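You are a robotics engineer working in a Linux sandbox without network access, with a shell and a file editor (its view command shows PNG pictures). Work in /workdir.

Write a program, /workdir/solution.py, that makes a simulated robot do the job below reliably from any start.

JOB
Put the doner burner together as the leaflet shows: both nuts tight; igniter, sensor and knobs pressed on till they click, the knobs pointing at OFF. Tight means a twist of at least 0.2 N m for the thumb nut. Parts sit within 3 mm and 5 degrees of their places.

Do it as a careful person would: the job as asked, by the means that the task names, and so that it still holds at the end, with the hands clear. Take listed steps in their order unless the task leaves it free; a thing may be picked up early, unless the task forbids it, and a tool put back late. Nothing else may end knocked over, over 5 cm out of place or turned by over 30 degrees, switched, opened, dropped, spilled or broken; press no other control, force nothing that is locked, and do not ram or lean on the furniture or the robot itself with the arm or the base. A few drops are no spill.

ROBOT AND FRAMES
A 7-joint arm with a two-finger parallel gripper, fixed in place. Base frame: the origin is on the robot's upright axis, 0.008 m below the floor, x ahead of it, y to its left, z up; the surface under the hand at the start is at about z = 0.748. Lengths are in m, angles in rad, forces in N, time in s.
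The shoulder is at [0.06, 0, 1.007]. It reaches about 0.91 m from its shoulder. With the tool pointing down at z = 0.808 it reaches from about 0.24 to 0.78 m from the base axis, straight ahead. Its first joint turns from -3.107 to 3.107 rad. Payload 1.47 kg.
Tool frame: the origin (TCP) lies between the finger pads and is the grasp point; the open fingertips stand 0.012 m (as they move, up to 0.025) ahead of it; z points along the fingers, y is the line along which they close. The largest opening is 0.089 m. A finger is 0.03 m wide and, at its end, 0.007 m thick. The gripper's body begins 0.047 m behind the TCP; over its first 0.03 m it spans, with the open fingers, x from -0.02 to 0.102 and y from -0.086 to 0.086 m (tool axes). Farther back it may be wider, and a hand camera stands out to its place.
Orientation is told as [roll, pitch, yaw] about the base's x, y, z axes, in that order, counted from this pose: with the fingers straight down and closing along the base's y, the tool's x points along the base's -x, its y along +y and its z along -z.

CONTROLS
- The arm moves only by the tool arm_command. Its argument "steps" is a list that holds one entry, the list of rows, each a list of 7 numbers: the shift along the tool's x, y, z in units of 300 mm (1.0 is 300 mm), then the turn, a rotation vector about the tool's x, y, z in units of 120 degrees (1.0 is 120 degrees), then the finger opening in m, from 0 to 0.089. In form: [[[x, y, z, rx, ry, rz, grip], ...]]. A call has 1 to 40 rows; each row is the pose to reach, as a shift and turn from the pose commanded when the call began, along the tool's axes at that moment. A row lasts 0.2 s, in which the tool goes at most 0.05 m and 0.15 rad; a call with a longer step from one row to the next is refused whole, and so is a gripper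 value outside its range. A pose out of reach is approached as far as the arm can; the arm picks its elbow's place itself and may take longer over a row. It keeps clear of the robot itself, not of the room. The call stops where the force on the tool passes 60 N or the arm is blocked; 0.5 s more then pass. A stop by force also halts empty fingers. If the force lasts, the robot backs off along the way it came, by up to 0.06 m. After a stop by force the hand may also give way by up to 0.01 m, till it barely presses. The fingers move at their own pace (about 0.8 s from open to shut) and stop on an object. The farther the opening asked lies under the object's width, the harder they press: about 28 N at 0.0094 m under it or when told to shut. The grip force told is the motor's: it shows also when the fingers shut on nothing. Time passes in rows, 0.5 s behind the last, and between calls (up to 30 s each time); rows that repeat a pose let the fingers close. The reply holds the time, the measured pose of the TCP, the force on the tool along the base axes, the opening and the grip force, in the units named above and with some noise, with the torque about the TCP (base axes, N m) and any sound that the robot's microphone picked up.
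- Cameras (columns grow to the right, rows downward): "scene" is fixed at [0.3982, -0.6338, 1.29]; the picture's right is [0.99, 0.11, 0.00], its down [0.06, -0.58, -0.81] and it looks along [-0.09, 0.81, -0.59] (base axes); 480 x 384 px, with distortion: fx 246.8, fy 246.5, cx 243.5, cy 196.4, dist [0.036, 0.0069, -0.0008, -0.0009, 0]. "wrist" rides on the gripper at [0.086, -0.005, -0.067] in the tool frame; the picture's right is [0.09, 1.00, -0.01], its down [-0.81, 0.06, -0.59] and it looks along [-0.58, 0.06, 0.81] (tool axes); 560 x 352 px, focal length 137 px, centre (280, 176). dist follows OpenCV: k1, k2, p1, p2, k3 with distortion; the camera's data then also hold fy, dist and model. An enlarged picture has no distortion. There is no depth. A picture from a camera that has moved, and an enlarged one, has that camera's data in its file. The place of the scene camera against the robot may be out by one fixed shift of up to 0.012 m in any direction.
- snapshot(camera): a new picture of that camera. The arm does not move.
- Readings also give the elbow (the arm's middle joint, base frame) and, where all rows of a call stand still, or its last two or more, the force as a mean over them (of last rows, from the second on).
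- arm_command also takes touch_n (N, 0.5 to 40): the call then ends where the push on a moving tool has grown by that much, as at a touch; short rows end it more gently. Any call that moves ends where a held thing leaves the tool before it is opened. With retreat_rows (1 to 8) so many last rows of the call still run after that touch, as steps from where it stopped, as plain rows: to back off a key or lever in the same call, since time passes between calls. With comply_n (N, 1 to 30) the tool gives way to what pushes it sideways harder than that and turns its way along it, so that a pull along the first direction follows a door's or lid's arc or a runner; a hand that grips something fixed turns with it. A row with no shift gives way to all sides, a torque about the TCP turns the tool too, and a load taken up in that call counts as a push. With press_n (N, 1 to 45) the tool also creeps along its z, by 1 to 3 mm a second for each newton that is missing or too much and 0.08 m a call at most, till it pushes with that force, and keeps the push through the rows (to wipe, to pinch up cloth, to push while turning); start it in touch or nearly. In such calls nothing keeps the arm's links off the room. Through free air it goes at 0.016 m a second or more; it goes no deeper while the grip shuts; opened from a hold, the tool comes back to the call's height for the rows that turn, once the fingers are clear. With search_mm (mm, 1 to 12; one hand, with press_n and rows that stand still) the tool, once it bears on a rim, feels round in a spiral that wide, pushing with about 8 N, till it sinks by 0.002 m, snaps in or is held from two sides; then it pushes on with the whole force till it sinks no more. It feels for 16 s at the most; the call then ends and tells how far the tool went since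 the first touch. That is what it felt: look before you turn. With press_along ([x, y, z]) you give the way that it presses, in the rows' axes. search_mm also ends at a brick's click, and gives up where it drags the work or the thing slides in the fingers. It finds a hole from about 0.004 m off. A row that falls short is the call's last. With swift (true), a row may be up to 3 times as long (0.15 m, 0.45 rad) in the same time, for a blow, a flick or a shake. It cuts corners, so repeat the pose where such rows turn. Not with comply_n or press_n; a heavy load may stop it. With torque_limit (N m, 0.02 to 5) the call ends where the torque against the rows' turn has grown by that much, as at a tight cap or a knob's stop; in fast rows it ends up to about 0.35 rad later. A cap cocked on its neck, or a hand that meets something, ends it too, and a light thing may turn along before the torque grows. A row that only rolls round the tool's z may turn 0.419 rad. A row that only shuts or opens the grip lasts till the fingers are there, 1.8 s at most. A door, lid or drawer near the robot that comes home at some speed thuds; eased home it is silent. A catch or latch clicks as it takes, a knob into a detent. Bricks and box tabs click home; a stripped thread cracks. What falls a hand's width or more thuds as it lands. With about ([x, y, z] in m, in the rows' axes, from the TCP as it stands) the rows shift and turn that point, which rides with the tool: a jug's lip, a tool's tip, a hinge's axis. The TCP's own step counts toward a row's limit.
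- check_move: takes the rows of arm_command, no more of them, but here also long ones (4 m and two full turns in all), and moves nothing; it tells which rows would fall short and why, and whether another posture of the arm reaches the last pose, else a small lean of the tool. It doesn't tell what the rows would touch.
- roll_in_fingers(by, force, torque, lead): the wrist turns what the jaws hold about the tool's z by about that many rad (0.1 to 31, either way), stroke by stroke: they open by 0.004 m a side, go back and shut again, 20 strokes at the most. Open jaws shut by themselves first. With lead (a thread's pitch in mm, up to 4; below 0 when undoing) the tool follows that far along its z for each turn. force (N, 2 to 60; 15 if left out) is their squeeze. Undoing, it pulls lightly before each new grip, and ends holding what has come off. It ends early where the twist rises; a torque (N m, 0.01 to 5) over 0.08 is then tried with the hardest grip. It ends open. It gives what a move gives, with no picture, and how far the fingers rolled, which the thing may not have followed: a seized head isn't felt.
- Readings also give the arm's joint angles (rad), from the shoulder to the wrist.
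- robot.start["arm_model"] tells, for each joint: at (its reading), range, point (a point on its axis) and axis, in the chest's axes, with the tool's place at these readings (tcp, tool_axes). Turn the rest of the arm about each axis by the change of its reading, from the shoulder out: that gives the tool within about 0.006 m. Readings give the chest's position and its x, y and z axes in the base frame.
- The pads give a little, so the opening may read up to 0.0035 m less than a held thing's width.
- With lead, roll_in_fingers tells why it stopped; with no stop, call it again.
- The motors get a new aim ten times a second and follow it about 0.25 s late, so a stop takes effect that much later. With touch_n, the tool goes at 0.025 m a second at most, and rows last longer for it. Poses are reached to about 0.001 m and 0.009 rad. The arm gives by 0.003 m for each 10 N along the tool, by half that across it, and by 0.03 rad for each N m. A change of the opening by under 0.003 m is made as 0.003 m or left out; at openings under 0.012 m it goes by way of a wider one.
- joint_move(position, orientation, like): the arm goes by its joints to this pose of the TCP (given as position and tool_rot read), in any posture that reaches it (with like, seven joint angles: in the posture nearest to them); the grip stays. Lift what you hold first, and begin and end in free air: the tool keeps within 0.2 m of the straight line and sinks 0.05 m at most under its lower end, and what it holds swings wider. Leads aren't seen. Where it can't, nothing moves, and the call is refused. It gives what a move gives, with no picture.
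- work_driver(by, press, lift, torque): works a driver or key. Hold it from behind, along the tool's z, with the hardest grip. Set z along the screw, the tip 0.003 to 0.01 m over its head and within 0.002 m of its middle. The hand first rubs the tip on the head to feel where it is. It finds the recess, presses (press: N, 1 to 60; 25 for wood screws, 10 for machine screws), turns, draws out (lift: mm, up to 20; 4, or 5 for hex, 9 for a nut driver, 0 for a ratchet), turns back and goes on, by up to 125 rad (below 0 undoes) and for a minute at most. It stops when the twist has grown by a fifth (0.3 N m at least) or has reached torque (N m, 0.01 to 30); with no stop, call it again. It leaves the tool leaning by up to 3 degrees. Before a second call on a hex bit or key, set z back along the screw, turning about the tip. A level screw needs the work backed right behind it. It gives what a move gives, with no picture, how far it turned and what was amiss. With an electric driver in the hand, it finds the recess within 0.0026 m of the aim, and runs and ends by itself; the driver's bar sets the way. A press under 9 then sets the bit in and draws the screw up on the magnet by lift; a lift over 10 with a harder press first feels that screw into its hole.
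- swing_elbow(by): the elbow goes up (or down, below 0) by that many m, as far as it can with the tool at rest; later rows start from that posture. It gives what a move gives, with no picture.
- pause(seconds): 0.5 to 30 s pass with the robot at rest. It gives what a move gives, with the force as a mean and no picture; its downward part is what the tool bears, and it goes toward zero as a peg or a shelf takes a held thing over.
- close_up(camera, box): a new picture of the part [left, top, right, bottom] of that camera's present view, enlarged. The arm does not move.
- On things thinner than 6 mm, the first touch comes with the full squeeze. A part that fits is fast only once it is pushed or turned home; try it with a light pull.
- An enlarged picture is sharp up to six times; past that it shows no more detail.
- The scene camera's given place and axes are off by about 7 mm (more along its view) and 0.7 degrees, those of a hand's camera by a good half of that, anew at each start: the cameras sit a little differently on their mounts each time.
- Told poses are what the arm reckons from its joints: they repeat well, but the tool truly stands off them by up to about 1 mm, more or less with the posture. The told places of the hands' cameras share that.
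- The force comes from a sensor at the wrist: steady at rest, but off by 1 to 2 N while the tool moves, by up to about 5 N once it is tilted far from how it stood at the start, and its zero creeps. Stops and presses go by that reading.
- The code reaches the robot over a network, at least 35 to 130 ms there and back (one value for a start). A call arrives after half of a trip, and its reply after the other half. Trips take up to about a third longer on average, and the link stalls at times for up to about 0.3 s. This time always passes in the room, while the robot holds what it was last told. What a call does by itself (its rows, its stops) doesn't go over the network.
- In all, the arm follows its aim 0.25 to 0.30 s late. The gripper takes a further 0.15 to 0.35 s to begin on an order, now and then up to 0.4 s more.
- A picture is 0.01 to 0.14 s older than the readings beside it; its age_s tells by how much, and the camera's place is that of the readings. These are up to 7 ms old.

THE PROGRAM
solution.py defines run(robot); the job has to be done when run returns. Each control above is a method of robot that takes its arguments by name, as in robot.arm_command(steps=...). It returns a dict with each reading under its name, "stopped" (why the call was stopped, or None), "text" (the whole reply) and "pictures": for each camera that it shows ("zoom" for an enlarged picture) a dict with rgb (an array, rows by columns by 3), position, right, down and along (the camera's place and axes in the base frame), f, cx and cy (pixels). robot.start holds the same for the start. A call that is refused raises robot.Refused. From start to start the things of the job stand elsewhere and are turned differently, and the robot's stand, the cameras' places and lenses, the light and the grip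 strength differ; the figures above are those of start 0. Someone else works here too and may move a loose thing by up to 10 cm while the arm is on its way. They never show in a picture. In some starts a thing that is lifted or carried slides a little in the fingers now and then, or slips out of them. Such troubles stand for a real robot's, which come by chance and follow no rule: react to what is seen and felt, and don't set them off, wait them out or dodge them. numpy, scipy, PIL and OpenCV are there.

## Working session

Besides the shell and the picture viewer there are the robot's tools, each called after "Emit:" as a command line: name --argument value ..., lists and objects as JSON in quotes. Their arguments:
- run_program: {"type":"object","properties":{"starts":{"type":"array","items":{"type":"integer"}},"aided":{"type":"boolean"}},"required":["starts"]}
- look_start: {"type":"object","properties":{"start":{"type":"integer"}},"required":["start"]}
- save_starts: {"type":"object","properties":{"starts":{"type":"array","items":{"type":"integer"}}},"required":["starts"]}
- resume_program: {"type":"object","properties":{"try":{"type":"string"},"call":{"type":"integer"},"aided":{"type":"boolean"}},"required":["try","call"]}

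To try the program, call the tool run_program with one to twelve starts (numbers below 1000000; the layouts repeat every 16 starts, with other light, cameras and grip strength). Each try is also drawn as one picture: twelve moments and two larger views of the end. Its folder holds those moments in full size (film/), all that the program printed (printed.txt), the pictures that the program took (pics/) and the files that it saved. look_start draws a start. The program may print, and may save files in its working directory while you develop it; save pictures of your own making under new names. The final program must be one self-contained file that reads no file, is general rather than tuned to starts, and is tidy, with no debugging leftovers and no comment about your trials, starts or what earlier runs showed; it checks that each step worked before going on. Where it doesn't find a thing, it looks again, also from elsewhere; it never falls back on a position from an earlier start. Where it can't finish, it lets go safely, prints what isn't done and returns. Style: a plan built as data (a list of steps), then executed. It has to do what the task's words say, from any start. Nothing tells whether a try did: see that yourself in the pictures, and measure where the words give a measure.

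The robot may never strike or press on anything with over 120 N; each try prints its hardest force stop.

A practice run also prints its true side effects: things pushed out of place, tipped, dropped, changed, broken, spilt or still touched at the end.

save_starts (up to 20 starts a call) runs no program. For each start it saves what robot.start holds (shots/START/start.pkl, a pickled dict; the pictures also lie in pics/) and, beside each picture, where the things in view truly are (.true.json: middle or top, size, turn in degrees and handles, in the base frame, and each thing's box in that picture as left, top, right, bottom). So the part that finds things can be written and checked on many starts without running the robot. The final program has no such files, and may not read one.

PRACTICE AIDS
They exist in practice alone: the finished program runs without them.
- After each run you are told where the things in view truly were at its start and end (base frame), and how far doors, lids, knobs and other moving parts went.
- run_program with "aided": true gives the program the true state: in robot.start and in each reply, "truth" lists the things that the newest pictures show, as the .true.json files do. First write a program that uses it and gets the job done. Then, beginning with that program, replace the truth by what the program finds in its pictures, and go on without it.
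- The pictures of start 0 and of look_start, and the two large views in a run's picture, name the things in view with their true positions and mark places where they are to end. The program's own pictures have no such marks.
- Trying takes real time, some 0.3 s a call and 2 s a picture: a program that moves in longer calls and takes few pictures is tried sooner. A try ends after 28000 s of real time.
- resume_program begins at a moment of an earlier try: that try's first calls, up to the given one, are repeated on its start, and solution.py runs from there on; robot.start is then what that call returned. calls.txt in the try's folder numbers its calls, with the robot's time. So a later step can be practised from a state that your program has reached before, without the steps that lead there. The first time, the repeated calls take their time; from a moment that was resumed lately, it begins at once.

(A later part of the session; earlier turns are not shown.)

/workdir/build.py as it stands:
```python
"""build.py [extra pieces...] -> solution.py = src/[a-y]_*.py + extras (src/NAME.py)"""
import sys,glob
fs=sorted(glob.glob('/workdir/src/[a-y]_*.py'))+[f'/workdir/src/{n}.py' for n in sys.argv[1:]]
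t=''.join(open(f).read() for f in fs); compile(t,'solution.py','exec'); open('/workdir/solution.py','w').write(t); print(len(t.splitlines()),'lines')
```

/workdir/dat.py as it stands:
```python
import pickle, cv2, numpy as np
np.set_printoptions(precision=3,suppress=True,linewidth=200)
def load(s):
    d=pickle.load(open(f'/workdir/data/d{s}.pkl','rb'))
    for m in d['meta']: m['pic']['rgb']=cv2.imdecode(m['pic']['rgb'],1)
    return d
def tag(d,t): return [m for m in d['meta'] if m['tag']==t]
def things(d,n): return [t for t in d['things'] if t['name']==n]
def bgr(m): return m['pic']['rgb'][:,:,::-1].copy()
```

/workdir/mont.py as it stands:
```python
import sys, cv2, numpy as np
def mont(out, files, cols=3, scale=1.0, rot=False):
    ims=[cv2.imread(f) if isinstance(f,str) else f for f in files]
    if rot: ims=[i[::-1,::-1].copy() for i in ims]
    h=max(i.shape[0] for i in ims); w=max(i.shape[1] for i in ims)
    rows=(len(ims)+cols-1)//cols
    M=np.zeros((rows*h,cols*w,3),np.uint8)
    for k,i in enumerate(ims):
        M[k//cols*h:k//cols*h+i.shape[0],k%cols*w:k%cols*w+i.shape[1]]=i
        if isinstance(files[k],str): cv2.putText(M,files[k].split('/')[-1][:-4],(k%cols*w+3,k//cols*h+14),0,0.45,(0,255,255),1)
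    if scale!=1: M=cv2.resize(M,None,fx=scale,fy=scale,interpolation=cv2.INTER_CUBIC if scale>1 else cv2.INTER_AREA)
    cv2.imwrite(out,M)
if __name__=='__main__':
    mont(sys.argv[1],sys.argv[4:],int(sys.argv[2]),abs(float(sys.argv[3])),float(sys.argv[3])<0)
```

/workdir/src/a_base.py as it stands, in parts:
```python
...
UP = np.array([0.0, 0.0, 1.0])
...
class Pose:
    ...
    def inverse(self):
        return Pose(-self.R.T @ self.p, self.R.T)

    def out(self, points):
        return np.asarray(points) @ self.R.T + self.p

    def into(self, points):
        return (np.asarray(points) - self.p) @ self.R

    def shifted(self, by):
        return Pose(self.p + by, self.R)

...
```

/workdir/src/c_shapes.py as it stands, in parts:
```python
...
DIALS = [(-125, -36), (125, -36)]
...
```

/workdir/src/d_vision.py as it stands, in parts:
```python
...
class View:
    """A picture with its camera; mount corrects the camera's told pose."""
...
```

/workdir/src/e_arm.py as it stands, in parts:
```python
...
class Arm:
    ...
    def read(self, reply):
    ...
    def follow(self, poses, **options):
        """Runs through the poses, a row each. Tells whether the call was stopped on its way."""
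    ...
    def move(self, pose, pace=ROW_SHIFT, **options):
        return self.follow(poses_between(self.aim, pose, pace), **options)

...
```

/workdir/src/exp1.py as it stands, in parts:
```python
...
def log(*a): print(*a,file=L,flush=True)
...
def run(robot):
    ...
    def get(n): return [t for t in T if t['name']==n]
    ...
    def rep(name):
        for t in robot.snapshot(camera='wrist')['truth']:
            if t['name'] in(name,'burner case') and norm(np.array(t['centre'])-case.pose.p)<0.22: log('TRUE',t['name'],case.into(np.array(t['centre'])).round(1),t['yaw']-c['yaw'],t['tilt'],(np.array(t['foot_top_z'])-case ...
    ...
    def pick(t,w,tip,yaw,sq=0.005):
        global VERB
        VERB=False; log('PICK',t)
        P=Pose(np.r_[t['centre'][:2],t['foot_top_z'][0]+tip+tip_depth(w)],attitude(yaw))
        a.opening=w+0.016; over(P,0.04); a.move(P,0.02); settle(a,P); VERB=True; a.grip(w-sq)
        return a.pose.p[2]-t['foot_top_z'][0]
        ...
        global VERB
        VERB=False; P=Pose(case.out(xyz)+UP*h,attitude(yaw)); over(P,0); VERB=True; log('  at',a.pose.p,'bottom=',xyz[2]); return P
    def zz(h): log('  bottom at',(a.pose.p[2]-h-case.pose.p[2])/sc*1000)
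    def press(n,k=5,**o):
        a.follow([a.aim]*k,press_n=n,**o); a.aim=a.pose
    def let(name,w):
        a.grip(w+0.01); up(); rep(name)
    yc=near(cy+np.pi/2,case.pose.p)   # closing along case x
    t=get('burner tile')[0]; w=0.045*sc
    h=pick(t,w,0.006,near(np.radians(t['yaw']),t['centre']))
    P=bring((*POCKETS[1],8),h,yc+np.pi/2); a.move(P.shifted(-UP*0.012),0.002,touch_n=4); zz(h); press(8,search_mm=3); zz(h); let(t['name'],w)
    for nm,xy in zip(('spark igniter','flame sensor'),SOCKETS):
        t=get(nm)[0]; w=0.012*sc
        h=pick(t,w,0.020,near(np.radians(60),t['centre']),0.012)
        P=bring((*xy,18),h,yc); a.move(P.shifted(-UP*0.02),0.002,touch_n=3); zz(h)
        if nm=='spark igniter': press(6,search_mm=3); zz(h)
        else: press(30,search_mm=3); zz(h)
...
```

```bash
cd /workdir && cut -c1-330 runs/009_start0/log.txt | sed 's/  */ /g' | head -150
```

```text
PICK {'name': 'burner tile', 'centre': [0.332, 0.197, 0.754], 'size': [0.062, 0.043, 0.012], 'yaw': 71.0, 'tilt': 0, 'foot_top_z': [0.748, 0.76]}
 t12.7 [0.3318 0.1962 0.7764] F [-0.07 0.02 0.07] T [-0.02 -0.02 0. ] w 0.0428 16.7
 at [0.6821 0.1118 0.824 ] bottom= 8
 t20.9 [0.6823 0.1123 0.8208] F [-0.3 0.4 -0.2] T [-0.08 0.02 0. ] w 0.0428 16.6 stopped in row 4: the force on the tool changed by as much as was asked; the commanded pose now lies on the row's line, as far along as the tool got
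 bottom at 3.452585065095891
 t28.4 [0.6829 0.1129 0.8194] F [-0.45 -0.39 6.96] T [-0.06 0.04 0.02] w 0.0428 17.0 the tool went since the first touch: [-0.0001, 0.0006, -0.0016] stopped in row 5: it sank and bears again, or is held from two sides; the commanded pose is now the measured one
 bottom at 1.9797083527671693
 t30.2 [0.6829 0.1129 0.8194] F [-0.37 0.04 0.07] T [-0.02 -0.01 0. ] w 0.0528 0.0
 t31.6 [0.683 0.1134 0.9178] F [ 0.1 0.3 -0.3] T [-0.05 0.01 0. ] w 0.0528 0.1
TRUE burner case [12. -0.2 0.9] 0.0 0 [-43.2586 46.166 ]
TRUE burner tile [-36. 35. 7.3] 180.0 0 [-0.1244 13.5523]
PICK {'name': 'spark igniter', 'centre': [0.623, -0.317, 0.779], 'size': [0.011, 0.011, 0.048], 'yaw': -154.0, 'tilt': 0, 'foot_top_z': [0.755, 0.804]}
 t41.2 [ 0.6229 -0.3167 0.7994] F [ 0.09 -0.01 0.09] T [ 0.01 -0.01 0.02] w 0.0112 27.9
 at [0.6457 0.1509 0.8507] bottom= 18
 t49.7 [0.6457 0.1509 0.8459] F [-0.1 0.2 -0.3] T [-0.01 -0.01 0. ] w 0.0112 27.7 stopped in row 4: the force on the tool changed by as much as was asked; the commanded pose now lies on the row's line, as far along as the tool got
 bottom at 13.026283695232875
 t56.4 [0.643 0.1505 0.8369] F [-1. 0.23 4.78] T [-0.06 -0.03 0. ] w 0.0112 28.1 the tool went since the first touch: [-0.0031, -0.0003, -0.0002] stopped in row 5: it sank and bears again, or is held from two sides; the commanded pose is now the measured one
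 bottom at 3.5577905445479345
 t58.0 [0.6442 0.1509 0.8363] F [-2.14 0.09 8.27] T [-0.08 0.08 0.01] w 0.0112 27.9
 bottom at 2.9265576678356755
 t59.7 [0.6456 0.1505 0.8355] F [-3.04 -0.36 13.01] T [-0.08 0.05 0.01] w 0.0112 28.1
 bottom at 2.084913832219213
 t61.3 [0.646 0.1507 0.8296] F [-3.12 -0.78 15.11] T [-0.12 0.08 0.02] w 0.0112 28.2 heard: snap
 bottom at -4.122209455452038
 t62.9 [0.6464 0.1507 0.8281] F [-9.55 -2.19 27.27] T [-0.26 0.36 0. ] w 0.0112 27.7
 bottom at -5.70029164723292
 t64.5 [0.6465 0.1508 0.8281] F [-16.12 -3.37 38.43] T [-0.35 0.55 -0.01] w 0.0112 27.8
 bottom at -5.70029164723292
pull
 t66.5 [0.6465 0.1508 0.8281] F [-6.1 -1.5 21.5] T [-0.24 0.27 0.02] w 0.0112 27.4
 t68.4 [0.6463 0.1509 0.8281] F [0.3 0.1 0.5] T [-0.08 -0.03 0.02] w 0.0112 28.2 stopped in row 5: the force on the tool changed by as much as was asked; the commanded pose now lies on the row's line, as far along as the tool got
 bottom at -5.70029164723292
 t70.0 [0.6465 0.1509 0.8281] F [-14.58 -2.94 22.53] T [-0.23 0.51 0. ] w 0.0112 28.2
 bottom at -5.70029164723292
 t71.6 [0.6465 0.1509 0.8281] F [-11.7 -2.4 17.4] T [-0.16 0.31 0.01] w 0.0112 27.6
 t73.9 [0.6464 0.1509 0.8281] F [0.03 0.02 0.06] T [-0.01 0.03 0.01] w 0.0212 0.1
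 t74.9 [0.6463 0.1503 0.8986] F [ 0.1 0.4 -0.8] T [-0.05 0.01 0. ] w 0.0212 0.1
TRUE burner case [12. -0.2 0.9] 0.0 0 [-43.2586 46.166 ]
TRUE spark igniter [-70.4 -10.7 27.6] 236.0 0 [ 1.9797 52.4783]
PICK {'name': 'flame sensor', 'centre': [0.641, -0.277, 0.779], 'size': [0.011, 0.011, 0.048], 'yaw': -18.0, 'tilt': 0, 'foot_top_z': [0.755, 0.804]}
 t85.0 [ 0.6411 -0.2767 0.7992] F [-0.3 0.05 -0.07] T [-0.01 -0.04 0. ] w 0.0112 28.0
 at [0.627 0.0203 0.8499] bottom= 18
 t94.5 [0.6274 0.0198 0.8366] F [-0.1 -0.1 -0.1] T [-0.01 0. 0. ] w 0.0112 27.5 stopped in row 9: the force on the tool changed by as much as was asked; the commanded pose now lies on the row's line, as far along as the tool got
 bottom at 3.452585065095891
 t108.0 [0.6281 0.0192 0.8293] F [-0.39 -0.77 7.7 ] T [ 0. -0.06 0. ] w 0.0112 28.7 the tool went since the first touch: [0.0005, -0.0003, -0.0069] heard: snap stopped in row 5: it sank and bears again, or is held from two sides; the commanded pose is now the measured one
 bottom at -4.227414934904081
 t109.7 [0.6282 0.0192 0.8293] F [-6.3 -0.09 9.18] T [-0.02 0.16 0. ] w 0.0112 28.2
 bottom at -4.227414934904081
 t111.3 [0.6287 0.0192 0.828 ] F [-8.5 -0.08 13.52] T [-0.02 0.21 0. ] w 0.0112 27.8
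 bottom at -5.5950861677808765
 t112.9 [0.6287 0.0191 0.8278] F [-9.72 0.01 18.81] T [-0.03 0.34 0.01] w 0.0112 28.1
 bottom at -5.805497126684963
 t114.5 [0.6288 0.0191 0.8278] F [-15.27 0.09 28.88] T [-0.05 0.49 0. ] w 0.0112 27.9
 bottom at -5.805497126684963
 t116.2 [0.6288 0.0191 0.8278] F [-20.67 0.18 38.44] T [-0.07 0.6 0. ] w 0.0112 28.0
 bottom at -5.805497126684963
pull
 t118.2 [0.6288 0.0191 0.8278] F [-9.3 0.1 18.5] T [-0.04 0.28 -0.01] w 0.0112 27.6
 t119.8 [0.6289 0.0191 0.8278] F [-5.6 -0.1 11.7] T [-0.02 0.16 -0.01] w 0.0112 27.5
 bottom at -5.805497126684963
 t121.4 [0.6289 0.0191 0.8278] F [-14.51 0.03 27.49] T [-0.04 0.5 0. ] w 0.0112 28.3
 bottom at -5.805497126684963
 t123.1 [0.6289 0.0191 0.8278] F [-8.6 0. 17.2] T [-0.03 0.26 0. ] w 0.0112 28.0
 t124.9 [0.6288 0.0191 0.8278] F [-0.07 -0.07 -0.31] T [-0.02 0.02 0. ] w 0.0212 0.0
 t125.9 [0.628 0.0194 0.8988] F [ 0.3 -0.3 -0.3] T [0.04 0.05 0. ] w 0.0212 0.1
TRUE burner case [12. -0.2 0.9] 0.0 0 [-43.2586 46.166 ]
TRUE flame sensor [ 71.4 -10.1 27.6] 12.0 0 [ 1.9797 52.4783]
PICK {'name': 'spacer', 'centre': [0.496, -0.077, 0.758], 'size': [0.017, 0.017, 0.021], 'yaw': -118.0, 'tilt': 0, 'foot_top_z': [0.748, 0.769]}
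 t134.4 [ 0.4964 -0.0767 0.7787] F [ 0.06 -0.06 -0.02] T [0.01 0.01 0. ] w 0.016 18.1
 at [0.6996 0.2306 0.868 ] bottom= 51
 t144.0 [0.6993 0.2312 0.8559] F [ 0.1 1. -0.6] T [ 0.05 -0.02 0. ] w 0.016 17.9 stopped in row 6: the force on the tool changed by as much as was asked; the commanded pose now lies on the row's line, as far along as the tool got
 bottom at 37.95998232536992
 t152.8 [0.6995 0.2318 0.8201] F [-1.19 1.9 3.89] T [0.03 0.1 0. ] w 0.016 18.1 the tool went since the first touch: [0.0005, 0.0004, -0.0003] stopped in row 5: it sank and bears again, or is held from two sides; the commanded pose is now the measured one
 bottom at 0.2964206815343612
 t154.4 [0.6995 0.2322 0.8201] F [ 0.14 -0.14 -0.15] T [0.01 0.04 0. ] w 0.0272 0.0
 t156.4 [0.6999 0.2326 0.916 ] F [ 0.1 0. -0.2] T [-0.01 0.02 0. ] w 0.0272 0.1
TRUE burner case [12. -0.2 0.9] 0.0 0 [-43.2586 46.166 ]
TRUE spacer [-164. 35.3 11.6] 67.0 0 [-0.1244 21.9687]
TRUE spacer [ 41.6 149.1 -33.1] 102.0 0 [-43.2586 -21.1655]
PICK {'name': 'spacer', 'centre': [0.779, 0.026, 0.758], 'size': [0.017, 0.017, 0.021], 'yaw': 4.0, 'tilt': 0, 'foot_top_z': [0.748, 0.769]}
 t160.4 [0.7628 0.0654 0.9161] F [ 0.1 -0.1 -0.3] T [0.01 0.03 0. ] w 0.0332 0.1 out of reach, approached as far as the arm can: row 6 (row 6: the arm is stretched; short by 0.011 m and 0.052 rad)
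 t168.2 [0.7794 0.026 0.7783] F [ 0.28 -0.02 0.04] T [-0.01 0.04 0. ] w 0.0172 15.8
 t170.2 [0.7774 0.0257 0.8586] F [ 0. -0.4 -0.5] T [0.05 0. 0. ] w 0.0172 16.5 out of reach, approached as far as the arm can: row 3 (row 3: the arm is stretched; short by 0.024 m and 0.0 rad)
 at [ 0.6573 -0.0709 0.8674] bottom= 51
 t176.6 [ 0.6578 -0.0711 0.8628] F [-0.4 -0.4 0.3] T [-0.03 0.03 0. ] w 0.0172 16.5 stopped in row 4: the force on the tool changed by as much as was asked; the commanded pose now lies on the row's line, as far along as the tool got
 bottom at 45.63998232536989
 t194.4 [ 0.6571 -0.0707 0.8148] F [ 0.65 -1.04 4.23] T [-0.01 0. -0.01] w 0.0168 15.9 the tool went since the first touch: [-0.0001, 0.0009, -0.0049] stopped in row 5: it sank and bears again, or is held from two sides; the commanded pose is now the measured one
 bottom at -4.858647811616457
 t195.9 [ 0.6583 -0.0705 0.8149] F [-0.41 -0.41 0.1 ] T [0. 0.02 0. ] w 0.0272 0.1
 t197.1 [ 0.6571 -0.0706 0.9172] F [ 0.2 0.3 -1.1] T [-0.06 0.04 0.01] w 0.0272 0.1
TRUE burner case [12. -0.2 0.9] 0.0 0 [-43.2586 46.166 ]
TRUE spacer [-164. 35.3 11.6] 67.0 0 [-0.1244 21.9687]
TRUE spacer [163.9 36.2 11.6] 49.0 0 [-0.1244 21.9687]
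PICK {'name': 'burner guard', 'centre': [0.483, 0.131, 0.766], 'size': [0.334, 0.053, 0.008], 'yaw': -83.0, 'tilt': 3, 'foot_top_z': [0.762, 0.773]}
 t205.6 [0.4825 0.1311 0.7838] F [ 0.25 0.1 -0.24] T [0. 0. 0.01] w 0.0536 27.8
 at [0.6779 0.0794 0.8612] bottom= 53
 t215.6 [0.6782 0.0802 0.8366] F [ 0.2 0. -3.2] T [-0.03 0.03 0. ] w 0.0532 27.4 stopped in row 11: the force on the tool changed by as much as was asked; the commanded pose now lies on the row's line, as far along as the tool got
 bottom at 27.018612462356142
 t224.1 [0.6777 0.0802 0.832 ] F [-0.46 0.73 2.42] T [ 0.04 0.03 -0.05] w 0.0532 27.7 the tool went since the first touch: [-0.0006, 0.0002, -0.0042] stopped in row 5: it sank and bears again, or is held from two sides; the commanded pose is now the measured one
 bottom at 22.179160407561568
 t225.5 [0.6782 0.0803 0.8317] F [-0.18 -0.33 -0.6 ] T [ 0.04 -0.01 -0.01] w 0.0628 0.1
 t226.5 [0.6781 0.0797 0.9173] F [ 0.3 -0.2 -1.3] T [0.03 0.06 0.01] w 0.0628 0.0
TRUE burner case [12. -0.2 0.9] 0.0 0 [-43.2586 46.166 ]
TRUE burner guard [-0.6 35.7 26.5] 0.0 0 [21.9687 30.3852]
PICK {'name': 'gas knob', 'centre': [0.54, -0.276, 0.769], 'size': [0.036, 0.036, 0.027], 'yaw': -105.0, 'tilt': 0, 'foot_top_z': [0.755, 0.782]}
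 t238.7 [ 0.5403 -0.2762 0.7931] F [-0.3 -0.22 -0.01] T [ 0.02 -0.06 0. ] w 0.0112 28.2
 at [0.6287 0.2045 0.8463] bottom= 20
 t248.8 [0.6287 0.2046 0.8418] F [-0.1 0.1 0. ] T [-0.01 0.02 0. ] w 0.0112 28.2 stopped in row 5: the force on the tool changed by as much as was asked; the commanded pose now lies on the row's line, as far along as the tool got
 bottom at 15.34080424317806
 t252.9 [0.6273 0.2056 0.8331] F [-1.15 0.51 4.1 ] T [0. 0.03 0. ] w 0.0112 27.5 the tool went since the first touch: [-0.0015, 0.0006, -0.0086] stopped in row 5: it sank and bears again, or is held from two sides; the commanded pose is now the measured one
 bottom at 6.187927530849248
 t254.6 [0.6277 0.206 0.8329] F [-3.84 -0.49 8.58] T [-0.11 0.2 0. ] w 0.0112 27.4
 bottom at 5.977516571945162
 t256.2 [0.6277 0.2061 0.8328] F [-6.99 -1.61 14.01] T [-0.13 0.31 0. ] w 0.0112 27.7
 bottom at 5.872311092493119
 t257.8 [0.6277 0.2061 0.8328] F [-10.16 -2.7 19.4 ] T [-0.13 0.37 0. ] w 0.0112 27.9
 bottom at 5.872311092493119
 t259.4 [0.6281 0.2059 0.8322] F [-13.78 -4.1 27.64] T [-0.18 0.39 0.01] w 0.0112 27.7
 bottom at 5.24107821578086
 t261.1 [0.6282 0.2059 0.832 ] F [-19.08 -6.02 38.11] T [-0.24 0.62 0.01] w 0.0112 28.0
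 bottom at 5.030667256876656
 t263.1 [0.6282 0.2059 0.8321] F [-9.4 -2.7 21.9] T [-0.16 0.29 0.01] w 0.0112 27.9
 t265.5 [0.6282 0.2056 0.8325] F [ 0.08 -0.02 0.61] T [0.01 0.01 0. ] w 0.0204 0.4
 t266.6 [0.6274 0.2052 0.8913] F [ 0.1 -0.2 -1.3] T [ 0.01 0.02 -0.02] w 0.0204 0.0
TRUE burner case [12. -0.2 0.9] 0.0 0 [-43.2586 46.166 ]
TRUE gas knob [-125.8 -37.8 21.2] 1.0 0 [ 7.24 34.5934]
PICK {'name': 'gas knob', 'centre': [0.576, -0.343, 0.769], 'size': [0.036, 0.036, 0.027], 'yaw': -19.0, 'tilt': 0, 'foot_top_z': [0.755, 0.782]}
 t280.8 [ 0.5765 -0.3427 0.7936] F [ 0.07 -0.01 -0.18] T [-0.02 -0.03 -0.01] w 0.0112 28.0
 at [ 0.5964 -0.0274 0.8467] bottom= 20
 t287.4 [ 0.5958 -0.0276 0.8419] F [-0.4 -0.3 0. ] T [-0.03 -0.02 0. ] w 0.0112 27.7 stopped in row 5: the force on the tool changed by as much as was asked; the commanded pose now lies on the row's line, as far along as the tool got
 bottom at 14.919982325369887
 t290.7 [ 0.5954 -0.0286 0.8337] F [-1.06 -1.15 3.71] T [-0.04 -0.01 0. ] w 0.0112 28.0 the tool went since the first touch: [-0.0004, -0.0009, -0.0083] stopped in row 5: it sank and bears again, or is held from two sides; the commanded pose is now the measured one
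 bottom at 6.293133010301409
 t292.3 [ 0.5958 -0.0289 0.8336] F [-4.16 -0.4 8.94] T [ 0.02 0.16 -0.01] w 0.0112 27.9
 bottom at 6.1879275308493655
 t294.0 [ 0.5958 -0.0289 0.8336] F [-6.8 -0.16 14.27] T [ 0.04 0.29 -0.01] w 0.0112 28.1
 bottom at 6.1879275308493655
 t295.6 [ 0.5958 -0.0289 0.8335] F [-9.54 0.07 19.31] T [ 0.01 0.35 -0.01] w 0.0112 28.2
 bottom at 6.0827220513973215
 t297.2 [ 0.5963 -0.0289 0.8322] F [-13.6 0.46 27.47] T [ 0.01 0.36 -0.01] w 0.0112 27.6
 bottom at 4.715050818520644
 t298.8 [ 0.5964 -0.029 0.832 ] F [-18.92 0.97 38.81] T [ 0.03 0.57 -0.02] w 0.0112 28.2
 bottom at 4.50463985961644
 t300.9 [ 0.5964 -0.029 0.8321] F [-8.4 0.1 19.3] T [ 0.02 0.21 -0.01] w 0.0112 27.8
 t302.8 [ 0.5972 -0.0287 0.8323] F [-0.74 -0.02 2.16] T [ 0.02 0. -0.01] w 0.0204 0.1
 t303.9 [ 0.5961 -0.0286 0.8967] F [ 0. 0. -0.1] T [ 0. -0.02 0. ] w 0.0204 0.1
TRUE burner case [12. -0.2 0.9] 0.0 0 [-43.2586 46.166 ]
TRUE gas knob [-125.8 -37.8 21.2] 1.0 0 [ 7.24 34.5934]
TRUE gas knob [126.8 -36.8 21.2] -2.0 0 [ 7.24 34.5934]
PICK {'name': 'thumb nut', 'centre': [0.748, -0.321, 0.754], 'size': [0.027, 0.027, 0.013], 'yaw': 58.0, 'tilt': 0, 'foot_top_z': [0.748, 0.761]}
```

```bash
cd /workdir && cut -c1-430 runs/009_start0/log.txt | sed 's/  */ /g' | grep -v "burner case" | tail -n 14
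```

```text
 bottom at 33.96217410619181
TRUE thumb nut [164. 35.1 40.3] 105.0 0 [33.5414 47.2181]
 t807.1 [ 0.6564 -0.0726 0.8479] F [-0.03 -0.1 -0.16] T [ 0.02 -0.01 -0.01] w 0.0396 0.1 fingers rolled: 15.708 strokes: 6
 bottom at 31.647653558246628
TRUE thumb nut [164. 35.1 38.2] -28.0 0 [30.3852 44.0619]
 t871.1 [ 0.6566 -0.0728 0.8472] F [ 0.46 -0.22 0.33] T [ 0.03 0.03 -0.01] w 0.0396 0.2 fingers rolled: 12.584 strokes: 6
 bottom at 30.911215202082207
TRUE thumb nut [164. 35.1 38.2] -30.0 0 [30.3852 44.0619]
 t943.4 [ 0.6568 -0.0727 0.8461] F [ 0.02 -0.01 -0.34] T [ 0.01 -0.01 -0.01] w 0.04 0.0 fingers rolled: 9.215 strokes: 8
 bottom at 29.753954928109614
TRUE thumb nut [164. 35.1 38.2] -32.0 0 [30.3852 44.0619]
 t944.5 [ 0.6568 -0.0727 0.8461] F [-0.04 -0.09 -0.34] T [ 0.01 -0.03 -0.01] w 0.0368 0.0
 t945.5 [ 0.6568 -0.0734 0.9177] F [ 0.3 -0.2 -1.1] T [ 0.04 0.04 -0.03] w 0.0368 0.0
TRUE thumb nut [164. 35.1 38.2] -32.0 0 [30.3852 44.0619]
```

```bash
cd /workdir && cut -c1-430 runs/009_start0/log.txt | sed 's/  */ /g' | grep -v "burner case" | tail -n 28 | head -15; tail -n 12 runs/009_start0/calls.txt | cut -c1-300; grep -n "roll_in" runs/009_start0/calls.txt | cut -c1-100
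```

```text
 t634.2 [0.6982 0.2325 0.8508] F [ 0.02 0.01 -0.17] T [ 0.02 0. -0.01] w 0.0368 0.0
 t635.2 [0.6975 0.2319 0.9161] F [-0.1 -0.1 -0.9] T [ 0. -0.02 -0.02] w 0.0368 0.0
PICK {'name': 'thumb nut', 'centre': [0.405, -0.324, 0.754], 'size': [0.027, 0.027, 0.013], 'yaw': -178.0, 'tilt': 0, 'foot_top_z': [0.748, 0.761]}
 t649.4 [ 0.4054 -0.3241 0.7767] F [ 0.4 -0.16 0.15] T [ 0.01 0.05 -0.01] w 0.0264 23.9
 at [ 0.6571 -0.0705 0.8659] bottom= 51
 t657.2 [ 0.6576 -0.0708 0.8618] F [-0.1 -0.4 0.1] T [-0.01 0.01 0. ] w 0.0264 24.1 stopped in row 5: the force on the tool changed by as much as was asked; the commanded pose now lies on the row's line, as far along as the tool got
 bottom at 46.271215202082274
 t664.3 [ 0.6561 -0.0727 0.8532] F [-0.55 -1.85 4.97] T [ 0.04 0.01 -0.06] w 0.0264 23.9 the tool went since the first touch: [-0.001, 0.0, -0.0005] stopped in row 5: it sank and bears again, or is held from two sides; the commanded pose is now the measured one
 bottom at 37.2235439692055
TRUE thumb nut [164. 35.1 44.6] 274.0 0 [37.7496 51.4263]
 t683.7 [ 0.6558 -0.0725 0.8522] F [ 0.36 -0.08 0. ] T [ 0.06 0.07 -0.01] w 0.0404 0.0 fingers rolled: 6.283 strokes: 3
 bottom at 36.17148917468496
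TRUE thumb nut [164. 35.1 43.5] -82.0 0 [36.6975 50.3742]
 t745.5 [ 0.6565 -0.0725 0.8501] F [ 0.09 -0.39 0.02] T [0.05 0.02 0. ] w 0.04 0.0 fingers rolled: 15.708 strokes: 6
 bottom at 33.96217410619181
215 683.8 s snapshot
216 745.5 s roll_in_fingers
217 745.5 s snapshot
218 807.1 s roll_in_fingers
219 807.2 s snapshot
220 871.1 s roll_in_fingers
221 871.2 s snapshot
222 943.4 s roll_in_fingers
223 943.5 s snapshot
224 944.5 s arm_command
225 945.5 s arm_command
226 945.6 s snapshot
184:184 368.3 s roll_in_fingers
186:186 436.0 s roll_in_fingers
188:188 498.1 s roll_in_fingers
190:190 564.7 s roll_in_fingers
192:192 632.6 s roll_in_fingers
214:214 683.7 s roll_in_fingers
216:216 745.5 s roll_in_fingers
218:218 807.1 s roll_in_fingers
220:220 871.1 s roll_in_fingers
222:222 943.4 s roll_in_fingers
```

View /workdir/runs/009_start0/film.png

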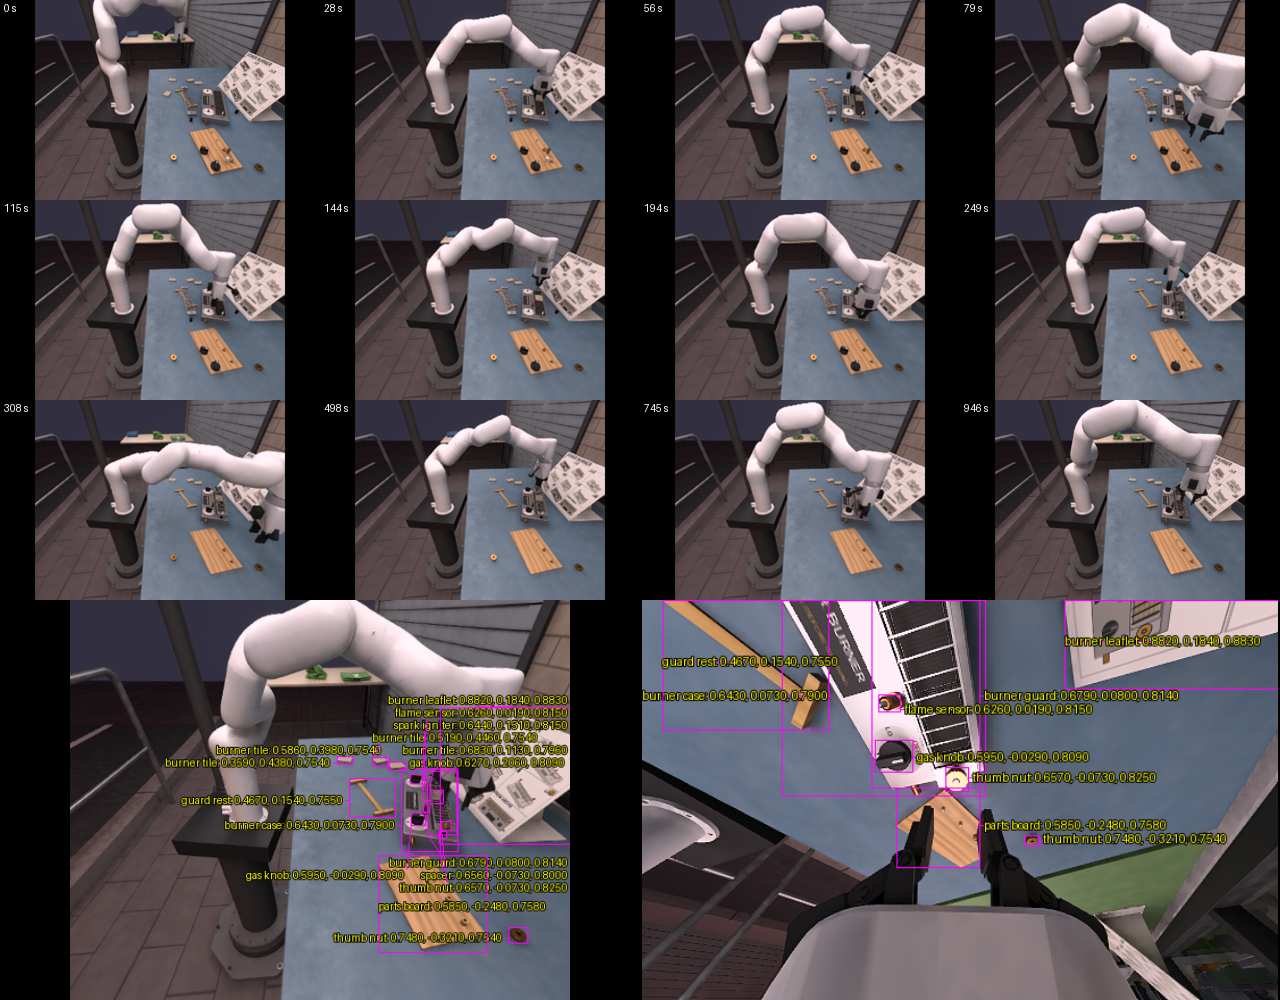

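```bash
cd /workdir && ls runs/009_start0/pics | tail -30 | tr '\n' ' '; awk '$2>240 && $2<305' runs/009_start0/calls.txt | tr '\n' ';'; cat runs/009_start0/printed.txt | head
```

```text
197_wrist.json 197_wrist.png 216_wrist.json 216_wrist.png 219_wrist.json 219_wrist.png 222_wrist.json 222_wrist.png 225_wrist.json 225_wrist.png 228_wrist.json 228_wrist.png 231_wrist.json 231_wrist.png 234_wrist.json 234_wrist.png 251_wrist.json 251_wrist.png 254_wrist.json 254_wrist.png 257_wrist.json 257_wrist.png 260_wrist.json 260_wrist.png 263_wrist.json 263_wrist.png 266_wrist.json 266_wrist.png 269_wrist.json 269_wrist.png 129 243.6 s arm_command;130 245.3 s arm_command;131 246.2 s arm_command;132 247.1 s arm_command;133 248.8 s arm_command;134 252.9 s arm_command;135 254.6 s arm_command;136 256.2 s arm_command;137 257.8 s arm_command;138 259.4 s arm_command;139 261.1 s arm_command;140 263.1 s arm_command;141 265.5 s arm_command;142 266.6 s arm_command;143 266.7 s snapshot;144 267.9 s arm_command;145 272.0 s arm_command;146 273.8 s arm_command;147 275.4 s arm_command;148 276.2 s arm_command;149 277.6 s arm_command;150 278.5 s arm_command;151 279.4 s arm_command;152 280.8 s arm_command;153 282.1 s arm_command;154 284.8 s arm_command;155 285.8 s arm_command;156 287.4 s arm_command;157 290.7 s arm_command;158 292.3 s arm_command;159 294.0 s arm_command;160 295.6 s arm_command;161 297.2 s arm_command;162 298.8 s arm_command;163 300.9 s arm_command;164 302.8 s arm_command;165 303.9 s arm_command;166 304.0 s snapshot;
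```

```bash
cd /workdir && python3 - <<'EOF'
t=open('src/exp1.py').read()
head=t[:t.index("    t=get('burner tile')[0]")]
tail=t[t.index('CP='):]
open('tmp/head.py','w').write(head); open('tmp/tail.py','w').write(tail)
EOF
cat > tmp/mk.sh <<'EOF'
cat tmp/head.py - tmp/tail.py > src/exp2.py && python3 build.py exp2
EOF
cat >> tmp/head.py <<'EOF'
    cam=robot.snapshot(camera='wrist')['pictures']['wrist']; M=a.pose.inverse()*View(cam).told; F=cam['f']
    def zoom(P,size):
        q=(a.pose*M).into(P); u=280+F*q[0]/q[2]; v=176+F*q[1]/q[2]; h=np.clip(F*size/q[2]/2,29.5,176)
        u=np.clip(u,h*1.59,560-h*1.59); v=np.clip(v,h,352-h)
        return robot.close_up(camera='wrist',box=[int(b) for b in (u-h*1.59,v-h,u+h*1.59,v+h)])
EOF
sh tmp/mk.sh <<'EOF'
    t=[t for t in get('gas knob') if t['centre'][1]<0.1][0]; xy=DIALS[1]; w=0.011*sc
    h=pick(t,w,0.013,yc,0.011); zoom(case.out((*xy,10)),0.05)
    a.move(a.aim.shifted(UP*0.04),0.004,touch_n=4); zz(h); zoom(case.out((*xy,10)),0.03); rep('gas knob')
    a.move(a.aim.shifted(-UP*0.045),0.004,touch_n=3); zz(h)
    press(45,search_mm=3); zz(h); rep('gas knob')
    press(45); zz(h); rep('gas knob')
    a.move(a.aim.shifted(UP*0.04),0.004); zz(h); rep('gas knob')
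EOF
```

```text
663 lines
```

Emit:
resume_program --try "009_start0" --call 166 --aided true

```text
start 0: the program ran to its end; ended at 332 s after 17 calls; force stops 0; side effects: st knob1 is still touched; picture: runs/010_start0/film.png
truly, at the start (base frame, m): burner case middle [0.644, 0.073, 0.79], turned -98.0 degrees; burner tile middle [0.332, 0.197, 0.754], turned 71.0 degrees; burner tile middle [0.359, 0.438, 0.754], turned -8.0 degrees; burner tile middle [0.586, 0.398, 0.754], turned -162.0 degrees; burner tile middle [0.519, 0.446, 0.754], turned 31.0 degrees; burner guard middle [0.483, 0.131, 0.766], turned -83.0 degrees; spacer middle [0.496, -0.077, 0.758], turned -118.0 degrees; spacer middle [0.779, 0.026, 0.758], turned 4.0 degrees; thumb nut middle [0.748, -0.321, 0.754], turned 58.0 degrees; gas knob middle [0.54, -0.276, 0.769], turned -105.0 degrees; spark igniter middle [0.623, -0.317, 0.779], turned -154.0 degrees; thumb nut middle [0.405, -0.324, 0.754], turned -178.0 degrees; gas knob middle [0.576, -0.343, 0.769], turned -19.0 degrees; flame sensor middle [0.641, -0.277, 0.779], turned -18.0 degrees; guard rest middle [0.467, 0.154, 0.755], turned -66.0 degrees
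truly, at the end (base frame, m): burner case middle [0.644, 0.073, 0.79], turned -98.0 degrees; burner tile middle [0.683, 0.113, 0.796], turned 82.0 degrees; burner tile middle [0.359, 0.438, 0.754], turned -8.0 degrees; burner tile middle [0.586, 0.398, 0.754], turned -162.0 degrees; burner tile middle [0.519, 0.446, 0.754], turned 31.0 degrees; burner guard middle [0.679, 0.08, 0.814], turned -98.0 degrees; spacer middle [0.657, -0.073, 0.8], turned -49.0 degrees; thumb nut middle [0.748, -0.321, 0.754], turned 58.0 degrees; gas knob middle [0.627, 0.206, 0.809], turned -97.0 degrees; spark igniter middle [0.645, 0.151, 0.815], turned 138.0 degrees; thumb nut middle [0.405, -0.324, 0.754], turned -178.0 degrees; gas knob middle [0.596, -0.029, 0.824], turned -98.0 degrees; flame sensor middle [0.627, 0.019, 0.815], turned -86.0 degrees; parts board middle [0.585, -0.248, 0.758], turned -71.0 degrees; guard rest middle [0.467, 0.154, 0.755], turned -66.0 degrees; burner leaflet middle [0.882, 0.184, 0.883], turned -79.0 degrees
```

```bash
cd /workdir && cat > ll <<'EOF'
#!/bin/sh
# newest log, squeezed
d=$(ls -d /workdir/runs/* | tail -1); echo $d; sed 's/  */ /g; s/; the commanded pose.*//; s/the force on the tool changed by as much as was asked/TOUCH/' $d/log.txt | grep -v "TRUE burner case" | cut -c1-${1:-300}
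EOF
chmod +x ll; ./ll; ls $(ls -d runs/* | tail -1)/pics
```

```text
/workdir/runs/010_start0
 t304.0 [ 0.596 -0.0285 0.8961] F [ 0.1 0. -0.2] T [0. 0.01 0. ] w 0.0204 0.0 taken
PICK {'name': 'gas knob', 'centre': [0.595, -0.029, 0.809], 'size': [0.036, 0.036, 0.027], 'yaw': -100.0, 'tilt': 0, 'foot_top_z': [0.796, 0.822]}
 t310.8 [ 0.5952 -0.0289 0.834 ] F [-0.05 -0.01 0.18] T [ 0.01 -0.02 -0.01] w 0.0116 28.4
 t313.7 [ 0.5952 -0.0287 0.8739] F [ 0.3 0.1 -0.4] T [-0.03 0.03 -0.01] w 0.0116 27.5
 bottom at 49.21696862673983
TRUE gas knob [-125.8 -37.8 21.2] 1.0 0 [ 7.24 34.5934]
TRUE gas knob [126.8 -36.8 63.8] 0.0 0 [48.2701 76.6756]
 t317.0 [ 0.5955 -0.0291 0.8342] F [-0.2 -0.1 0.8] T [ 0. -0.01 0. ] w 0.0112 27.6 stopped in row 12: TOUCH
 bottom at 7.450393284274118
 t326.8 [ 0.5959 -0.029 0.8323] F [-2.34 0.51 10.25] T [ 0.02 0.08 -0.01] w 0.0112 27.9 the tool went since the first touch: [0.0003, -0.0001, -0.002] stopped in row 5: it sank and bears again, or is held from two sides
 bottom at 5.4514891746850624
TRUE gas knob [-125.8 -37.8 21.2] 1.0 0 [ 7.24 34.5934]
TRUE gas knob [126.8 -36.8 21.2] 0.0 0 [ 6.1879 34.5934]
 t328.5 [ 0.5959 -0.0291 0.8319] F [-18.1 0.84 31.41] T [ 0.04 0.68 -0.01] w 0.0112 28.1
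 bottom at 5.030667256876773
TRUE gas knob [-125.8 -37.8 21.2] 1.0 0 [ 7.24 34.5934]
TRUE gas knob [126.8 -36.8 21.2] 0.0 0 [ 6.1879 34.5934]
 t331.6 [ 0.5968 -0.029 0.8478] F [ 0.3 0.4 -0.3] T [-0.05 0.03 -0.01] w 0.0112 27.9
 bottom at 21.758338489753513
TRUE gas knob [-125.8 -37.8 21.2] 1.0 0 [ 7.24 34.5934]
TRUE gas knob [126.7 -35.7 37.1] 0.0 0 [23.0208 51.4263]
198_wrist.json
198_wrist.png
199_wrist.json
199_wrist.png
206_zoom.json
206_zoom.png
208_zoom.json
208_zoom.png
209_wrist.json
209_wrist.png
213_wrist.json
213_wrist.png
215_wrist.json
215_wrist.png
217_wrist.json
217_wrist.png
```

```bash
cd /workdir && ls runs/003_start0/pics runs/004_start0/pics | tr '\n' ' ' | sed 's/[0-9_a-z]*.json//g'; python3 - <<'EOF'
from dat import *
from mont import mont
d=load(0)
mont('tmp/m.png',['runs/010_start0/pics/206_zoom.png','runs/010_start0/pics/208_zoom.png'],2,1.4)
EOF
```

```text
runs/003_start0/pics:  000_scene.png  000_wrist.png  001_zoom.png  003_wrist.png  004_zoom.png  006_wrist.png  007_zoom.png  008_zoom.png  011_wrist.png  012_zoom.png  runs/004_start0/pics:  000_scene.png  000_wrist.png  002_wrist.png  003_zoom.png  004_zoom.png  005_zoom.png  006_zoom.png  007_zoom.png  008_zoom.png  009_zoom.png  010_zoom.png  011_zoom.png  015_wrist.png  016_zoom.png  017_zoom.png  018_zoom.png  019_zoom.png  022_wrist.png  023_zoom.png  024_zoom.png  025_zoom.png  026_zoom.png  027_zoom.png  028_zoom.png 
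```

View /workdir/tmp/m.png

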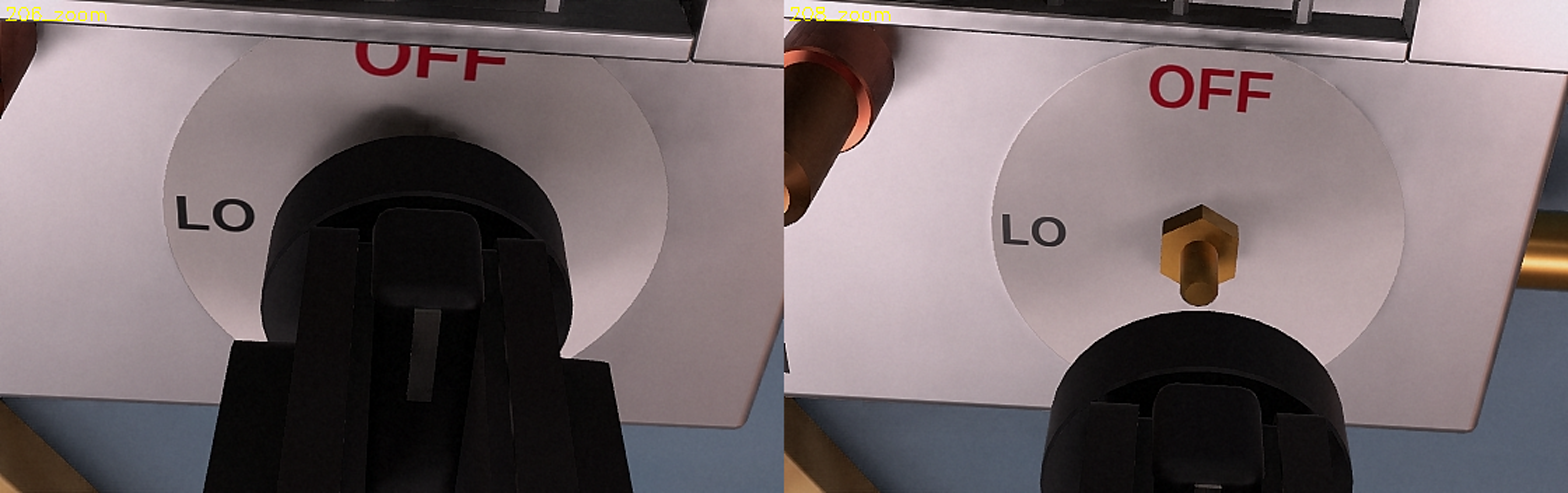

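```bash
cd /workdir && sh tmp/mk.sh <<'EOF'
    t=[t for t in get('gas knob') if t['centre'][1]<0.1][0]; xy=DIALS[1]; w=0.011*sc
    h=pick(t,w,0.012,yc,0.011)
    for f in (10,20,30,38,45): a.follow([a.aim]*10,press_n=f,comply_n=1); a.aim=a.pose; zz(h)
    for k in range(3): a.follow([a.aim.shifted(-UP*0.001)]*3)
    for k in range(3): a.follow([a.aim.shifted(UP*0.015)]*3)
    let('gas knob',w)
    t=[t for t in get('gas knob') if t['centre'][1]>0.1][0]; xy=DIALS[0]
    h=pick(t,w,0.012,yc,0.011)
    for k in range(14):
        if a.force[2]>52: break
        a.follow([a.aim.shifted(-UP*0.002+a.force*[1,1,0]*0.0002)]*4); log('   aim',a.aim.p-a.pose.p)
    for k in range(3): a.follow([a.aim.shifted(UP*0.015)]*3)
    let('gas knob',w)
EOF
```

```text
669 lines
```

Emit:
resume_program --try "009_start0" --call 166 --aided true

```text
start 0: the program ran to its end; ended at 370 s after 47 calls; force stops 0; side effects: none; picture: runs/011_start0/film.png
truly, at the start (base frame, m): burner case middle [0.644, 0.073, 0.79], turned -98.0 degrees; burner tile middle [0.332, 0.197, 0.754], turned 71.0 degrees; burner tile middle [0.359, 0.438, 0.754], turned -8.0 degrees; burner tile middle [0.586, 0.398, 0.754], turned -162.0 degrees; burner tile middle [0.519, 0.446, 0.754], turned 31.0 degrees; burner guard middle [0.483, 0.131, 0.766], turned -83.0 degrees; spacer middle [0.496, -0.077, 0.758], turned -118.0 degrees; spacer middle [0.779, 0.026, 0.758], turned 4.0 degrees; thumb nut middle [0.748, -0.321, 0.754], turned 58.0 degrees; gas knob middle [0.54, -0.276, 0.769], turned -105.0 degrees; spark igniter middle [0.623, -0.317, 0.779], turned -154.0 degrees; thumb nut middle [0.405, -0.324, 0.754], turned -178.0 degrees; gas knob middle [0.576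, -0.343, 0.769], turned -19.0 degrees; flame sensor middle [0.641, -0.277, 0.779], turned -18.0 degrees; guard rest middle [0.467, 0.154, 0.755], turned -66.0 degrees
truly, at the end (base frame, m): burner case middle [0.631, 0.073, 0.79], turned -99.0 degrees; burner tile middle [0.671, 0.112, 0.796], turned 81.0 degrees; burner tile middle [0.359, 0.438, 0.754], turned -8.0 degrees; burner tile middle [0.586, 0.398, 0.754], turned -162.0 degrees; burner tile middle [0.519, 0.446, 0.754], turned 31.0 degrees; burner guard middle [0.666, 0.08, 0.814], turned -99.0 degrees; spacer middle [0.64, -0.073, 0.8], turned -50.0 degrees; thumb nut middle [0.748, -0.321, 0.754], turned 58.0 degrees; gas knob middle [0.609, 0.205, 0.811], turned -86.0 degrees; spark igniter middle [0.634, 0.151, 0.815], turned 137.0 degrees; thumb nut middle [0.405, -0.324, 0.754], turned -178.0 degrees; gas knob middle [0.58, -0.027, 0.808], turned -100.0 degrees; flame sensor middle [0.612, 0.02, 0.815], turned -88.0 degrees; guard rest middle [0.467, 0.154, 0.755], turned -66.0 degrees; burner leaflet middle [0.882, 0.184, 0.883], turned -79.0 degrees
```

```bash
cd /workdir && ./ll
```

```text
/workdir/runs/011_start0
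 t304.0 [ 0.5956 -0.0287 0.8963] F [ 0.1 0. -0.2] T [0. 0.01 0. ] w 0.0204 0.0 taken
PICK {'name': 'gas knob', 'centre': [0.595, -0.029, 0.809], 'size': [0.036, 0.036, 0.027], 'yaw': -100.0, 'tilt': 0, 'foot_top_z': [0.796, 0.822]}
 t311.2 [ 0.5951 -0.0291 0.8325] F [0.02 0.18 0.03] T [-0.03 -0.01 0. ] w 0.0116 27.5
 t313.8 [ 0.5952 -0.0289 0.8324] F [-1.39 -0.14 9. ] T [-0.01 0.08 -0.01] w 0.0116 28.0
 bottom at 7.134776845917871
 t316.4 [ 0.5953 -0.0288 0.8323] F [-1.35 0.04 18.75] T [0. 0. 0.] w 0.0112 28.2
 bottom at 7.029571366465828
 t319.0 [ 0.5955 -0.029 0.8318] F [-1.11 0.13 28.6 ] T [-0.03 0.01 -0.01] w 0.0112 27.5
 bottom at 6.503543969205495
 t321.6 [ 0.5951 -0.0289 0.8309] F [-0.17 0.24 36.56] T [ 0.05 0. -0.14] w 0.0116 28.0 heard: snap
 bottom at 5.556694654136989
 t324.3 [ 0.5951 -0.0289 0.8309] F [ 0.21 -0.26 44.16] T [-0.01 -0.03 0.02] w 0.0112 27.7
 bottom at 5.556694654136989
 t325.5 [ 0.5951 -0.0289 0.8309] F [ 0.05 -0.34 47.98] T [-0.01 0. 0.02] w 0.0112 27.9
 t326.7 [ 0.5952 -0.0289 0.8308] F [-0.87 -0.28 49.68] T [-0.01 0.03 0.02] w 0.0112 28.2
 t327.9 [ 0.5952 -0.0289 0.8308] F [-1.92 -0.18 51.61] T [-0.01 0.08 0.02] w 0.0112 27.5
 t329.1 [ 0.5951 -0.0289 0.8309] F [11.28 -1.36 25.04] T [-0.01 -0.36 0.01] w 0.0112 28.0
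 t330.4 [ 0.5874 -0.0271 0.8309] F [7.34 1.22 6.15] T [-0.09 -0.66 -0.56] w 0.0116 28.3
 t331.6 [ 0.582 -0.0259 0.8316] F [ 7.98 2.65 -13.95] T [-0.02 -0.33 -0.8 ] w 0.012 27.7
 t333.4 [ 0.5821 -0.0259 0.8316] F [ 0.06 -0.17 0.25] T [ 0.04 -0.01 0. ] w 0.0204 0.1
 t334.4 [ 0.5841 -0.0277 0.8844] F [ 0.3 -0.1 -0.3] T [ 0. 0.05 -0.01] w 0.0204 0.1
TRUE gas knob [-127.4 -41.3 21.2] -2.0 0 [ 7.24 34.5934]
TRUE gas knob [125.7 -52. 20.1] -3.0 0 [ 5.1359 33.5414]
PICK {'name': 'gas knob', 'centre': [0.627, 0.206, 0.809], 'size': [0.036, 0.036, 0.027], 'yaw': -97.0, 'tilt': 0, 'foot_top_z': [0.796, 0.822]}
 t343.9 [0.6271 0.2069 0.8326] F [0.31 0.92 0.44] T [ 0.02 0.02 -0.01] w 0.0116 28.2
 t345.4 [0.6272 0.2069 0.8326] F [-0.99 2.11 3.31] T [ 0.01 0.07 -0.01] w 0.0116 27.7
 aim [-0.0001 -0.0007 -0.0021]
 t346.8 [0.6275 0.2071 0.8325] F [-2.38 0.8 6.51] T [-0.05 0.16 0. ] w 0.0112 28.4
 aim [-0.0006 -0.0005 -0.004 ]
 t348.2 [0.6275 0.2071 0.8324] F [-2.34 0.55 9.09] T [-0.05 0.17 -0.01] w 0.0112 28.0
 aim [-0.0011 -0.0003 -0.0059]
 t349.7 [0.6276 0.2071 0.8324] F [-3.94 -0.1 12.13] T [-0.07 0.25 0. ] w 0.0112 27.8
 aim [-0.0017 -0.0002 -0.0079]
 t351.1 [0.6275 0.2071 0.8324] F [-3.35 -0.16 14.37] T [-0.04 0.25 0. ] w 0.0112 27.4
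 aim [-0.0024 -0.0002 -0.0099]
 t352.5 [0.6274 0.2071 0.8324] F [-2.67 -0.23 16.27] T [-0.04 0.28 -0.01] w 0.0112 28.4
 aim [-0.0029 -0.0003 -0.0119]
 t353.9 [0.6274 0.2071 0.8323] F [-3.59 -0.62 18.11] T [-0.03 0.32 0. ] w 0.0112 28.0
 aim [-0.0035 -0.0003 -0.0138]
 t355.4 [0.6274 0.2071 0.8323] F [-3.47 -0.9 20.25] T [-0.03 0.31 0. ] w 0.0112 28.7
 aim [-0.0042 -0.0004 -0.0158]
 t356.8 [0.6273 0.2071 0.8323] F [-3.29 -1.08 22.45] T [-0.04 0.35 0. ] w 0.0112 28.2
 aim [-0.0048 -0.0006 -0.0178]
 t358.2 [0.6273 0.2071 0.8322] F [-4.79 -1.65 25.51] T [-0.04 0.4 0. ] w 0.0112 27.7
 aim [-0.0054 -0.0008 -0.0197]
 t359.6 [0.6272 0.2071 0.8322] F [-4.62 -1.7 27.74] T [-0.07 0.41 0.01] w 0.0112 27.4
 aim [-0.0063 -0.0012 -0.0217]
 t361.0 [0.6271 0.207 0.8322] F [-3.87 -0.61 29.68] T [-0.06 0.35 0. ] w 0.0112 27.9
 aim [-0.0071 -0.0014 -0.0237]
 t362.5 [0.6269 0.2069 0.8321] F [-3.21 -0.45 31.81] T [-0.06 0.34 0. ] w 0.0112 27.5
 aim [-0.0077 -0.0014 -0.0256]
 t363.9 [0.6271 0.2067 0.8319] F [-4.83 -1.09 34.95] T [-0.05 0.37 0.01] w 0.0112 28.2
 aim [-0.0085 -0.0013 -0.0274]
 t365.1 [0.6267 0.2067 0.8322] F [ 8.29 3.74 12.96] T [-0.02 -0.04 -0.02] w 0.0112 27.7
 t366.3 [0.6222 0.2064 0.8334] F [ 9.08 4.97 -4.66] T [ 0.16 -0.28 -0.02] w 0.0112 27.8
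 t367.6 [0.6183 0.2053 0.8493] F [-0.07 -0.22 -0.07] T [ 0.02 -0.02 0. ] w 0.0112 27.9
 t369.0 [0.6183 0.2054 0.8493] F [ 0.08 -0.18 0.05] T [0.03 0. 0. ] w 0.0204 0.0
 t370.0 [0.6177 0.205 0.9182] F [ 0.1 -0.1 -0.5] T [0. 0. 0.] w 0.0204 0.0
TRUE gas knob [-122. -56.6 23.3] 12.0 45 [-2.2285 49.3222]
TRUE gas knob [126.9 -52.9 20.1] -2.0 0 [ 5.1359 33.5414]
```

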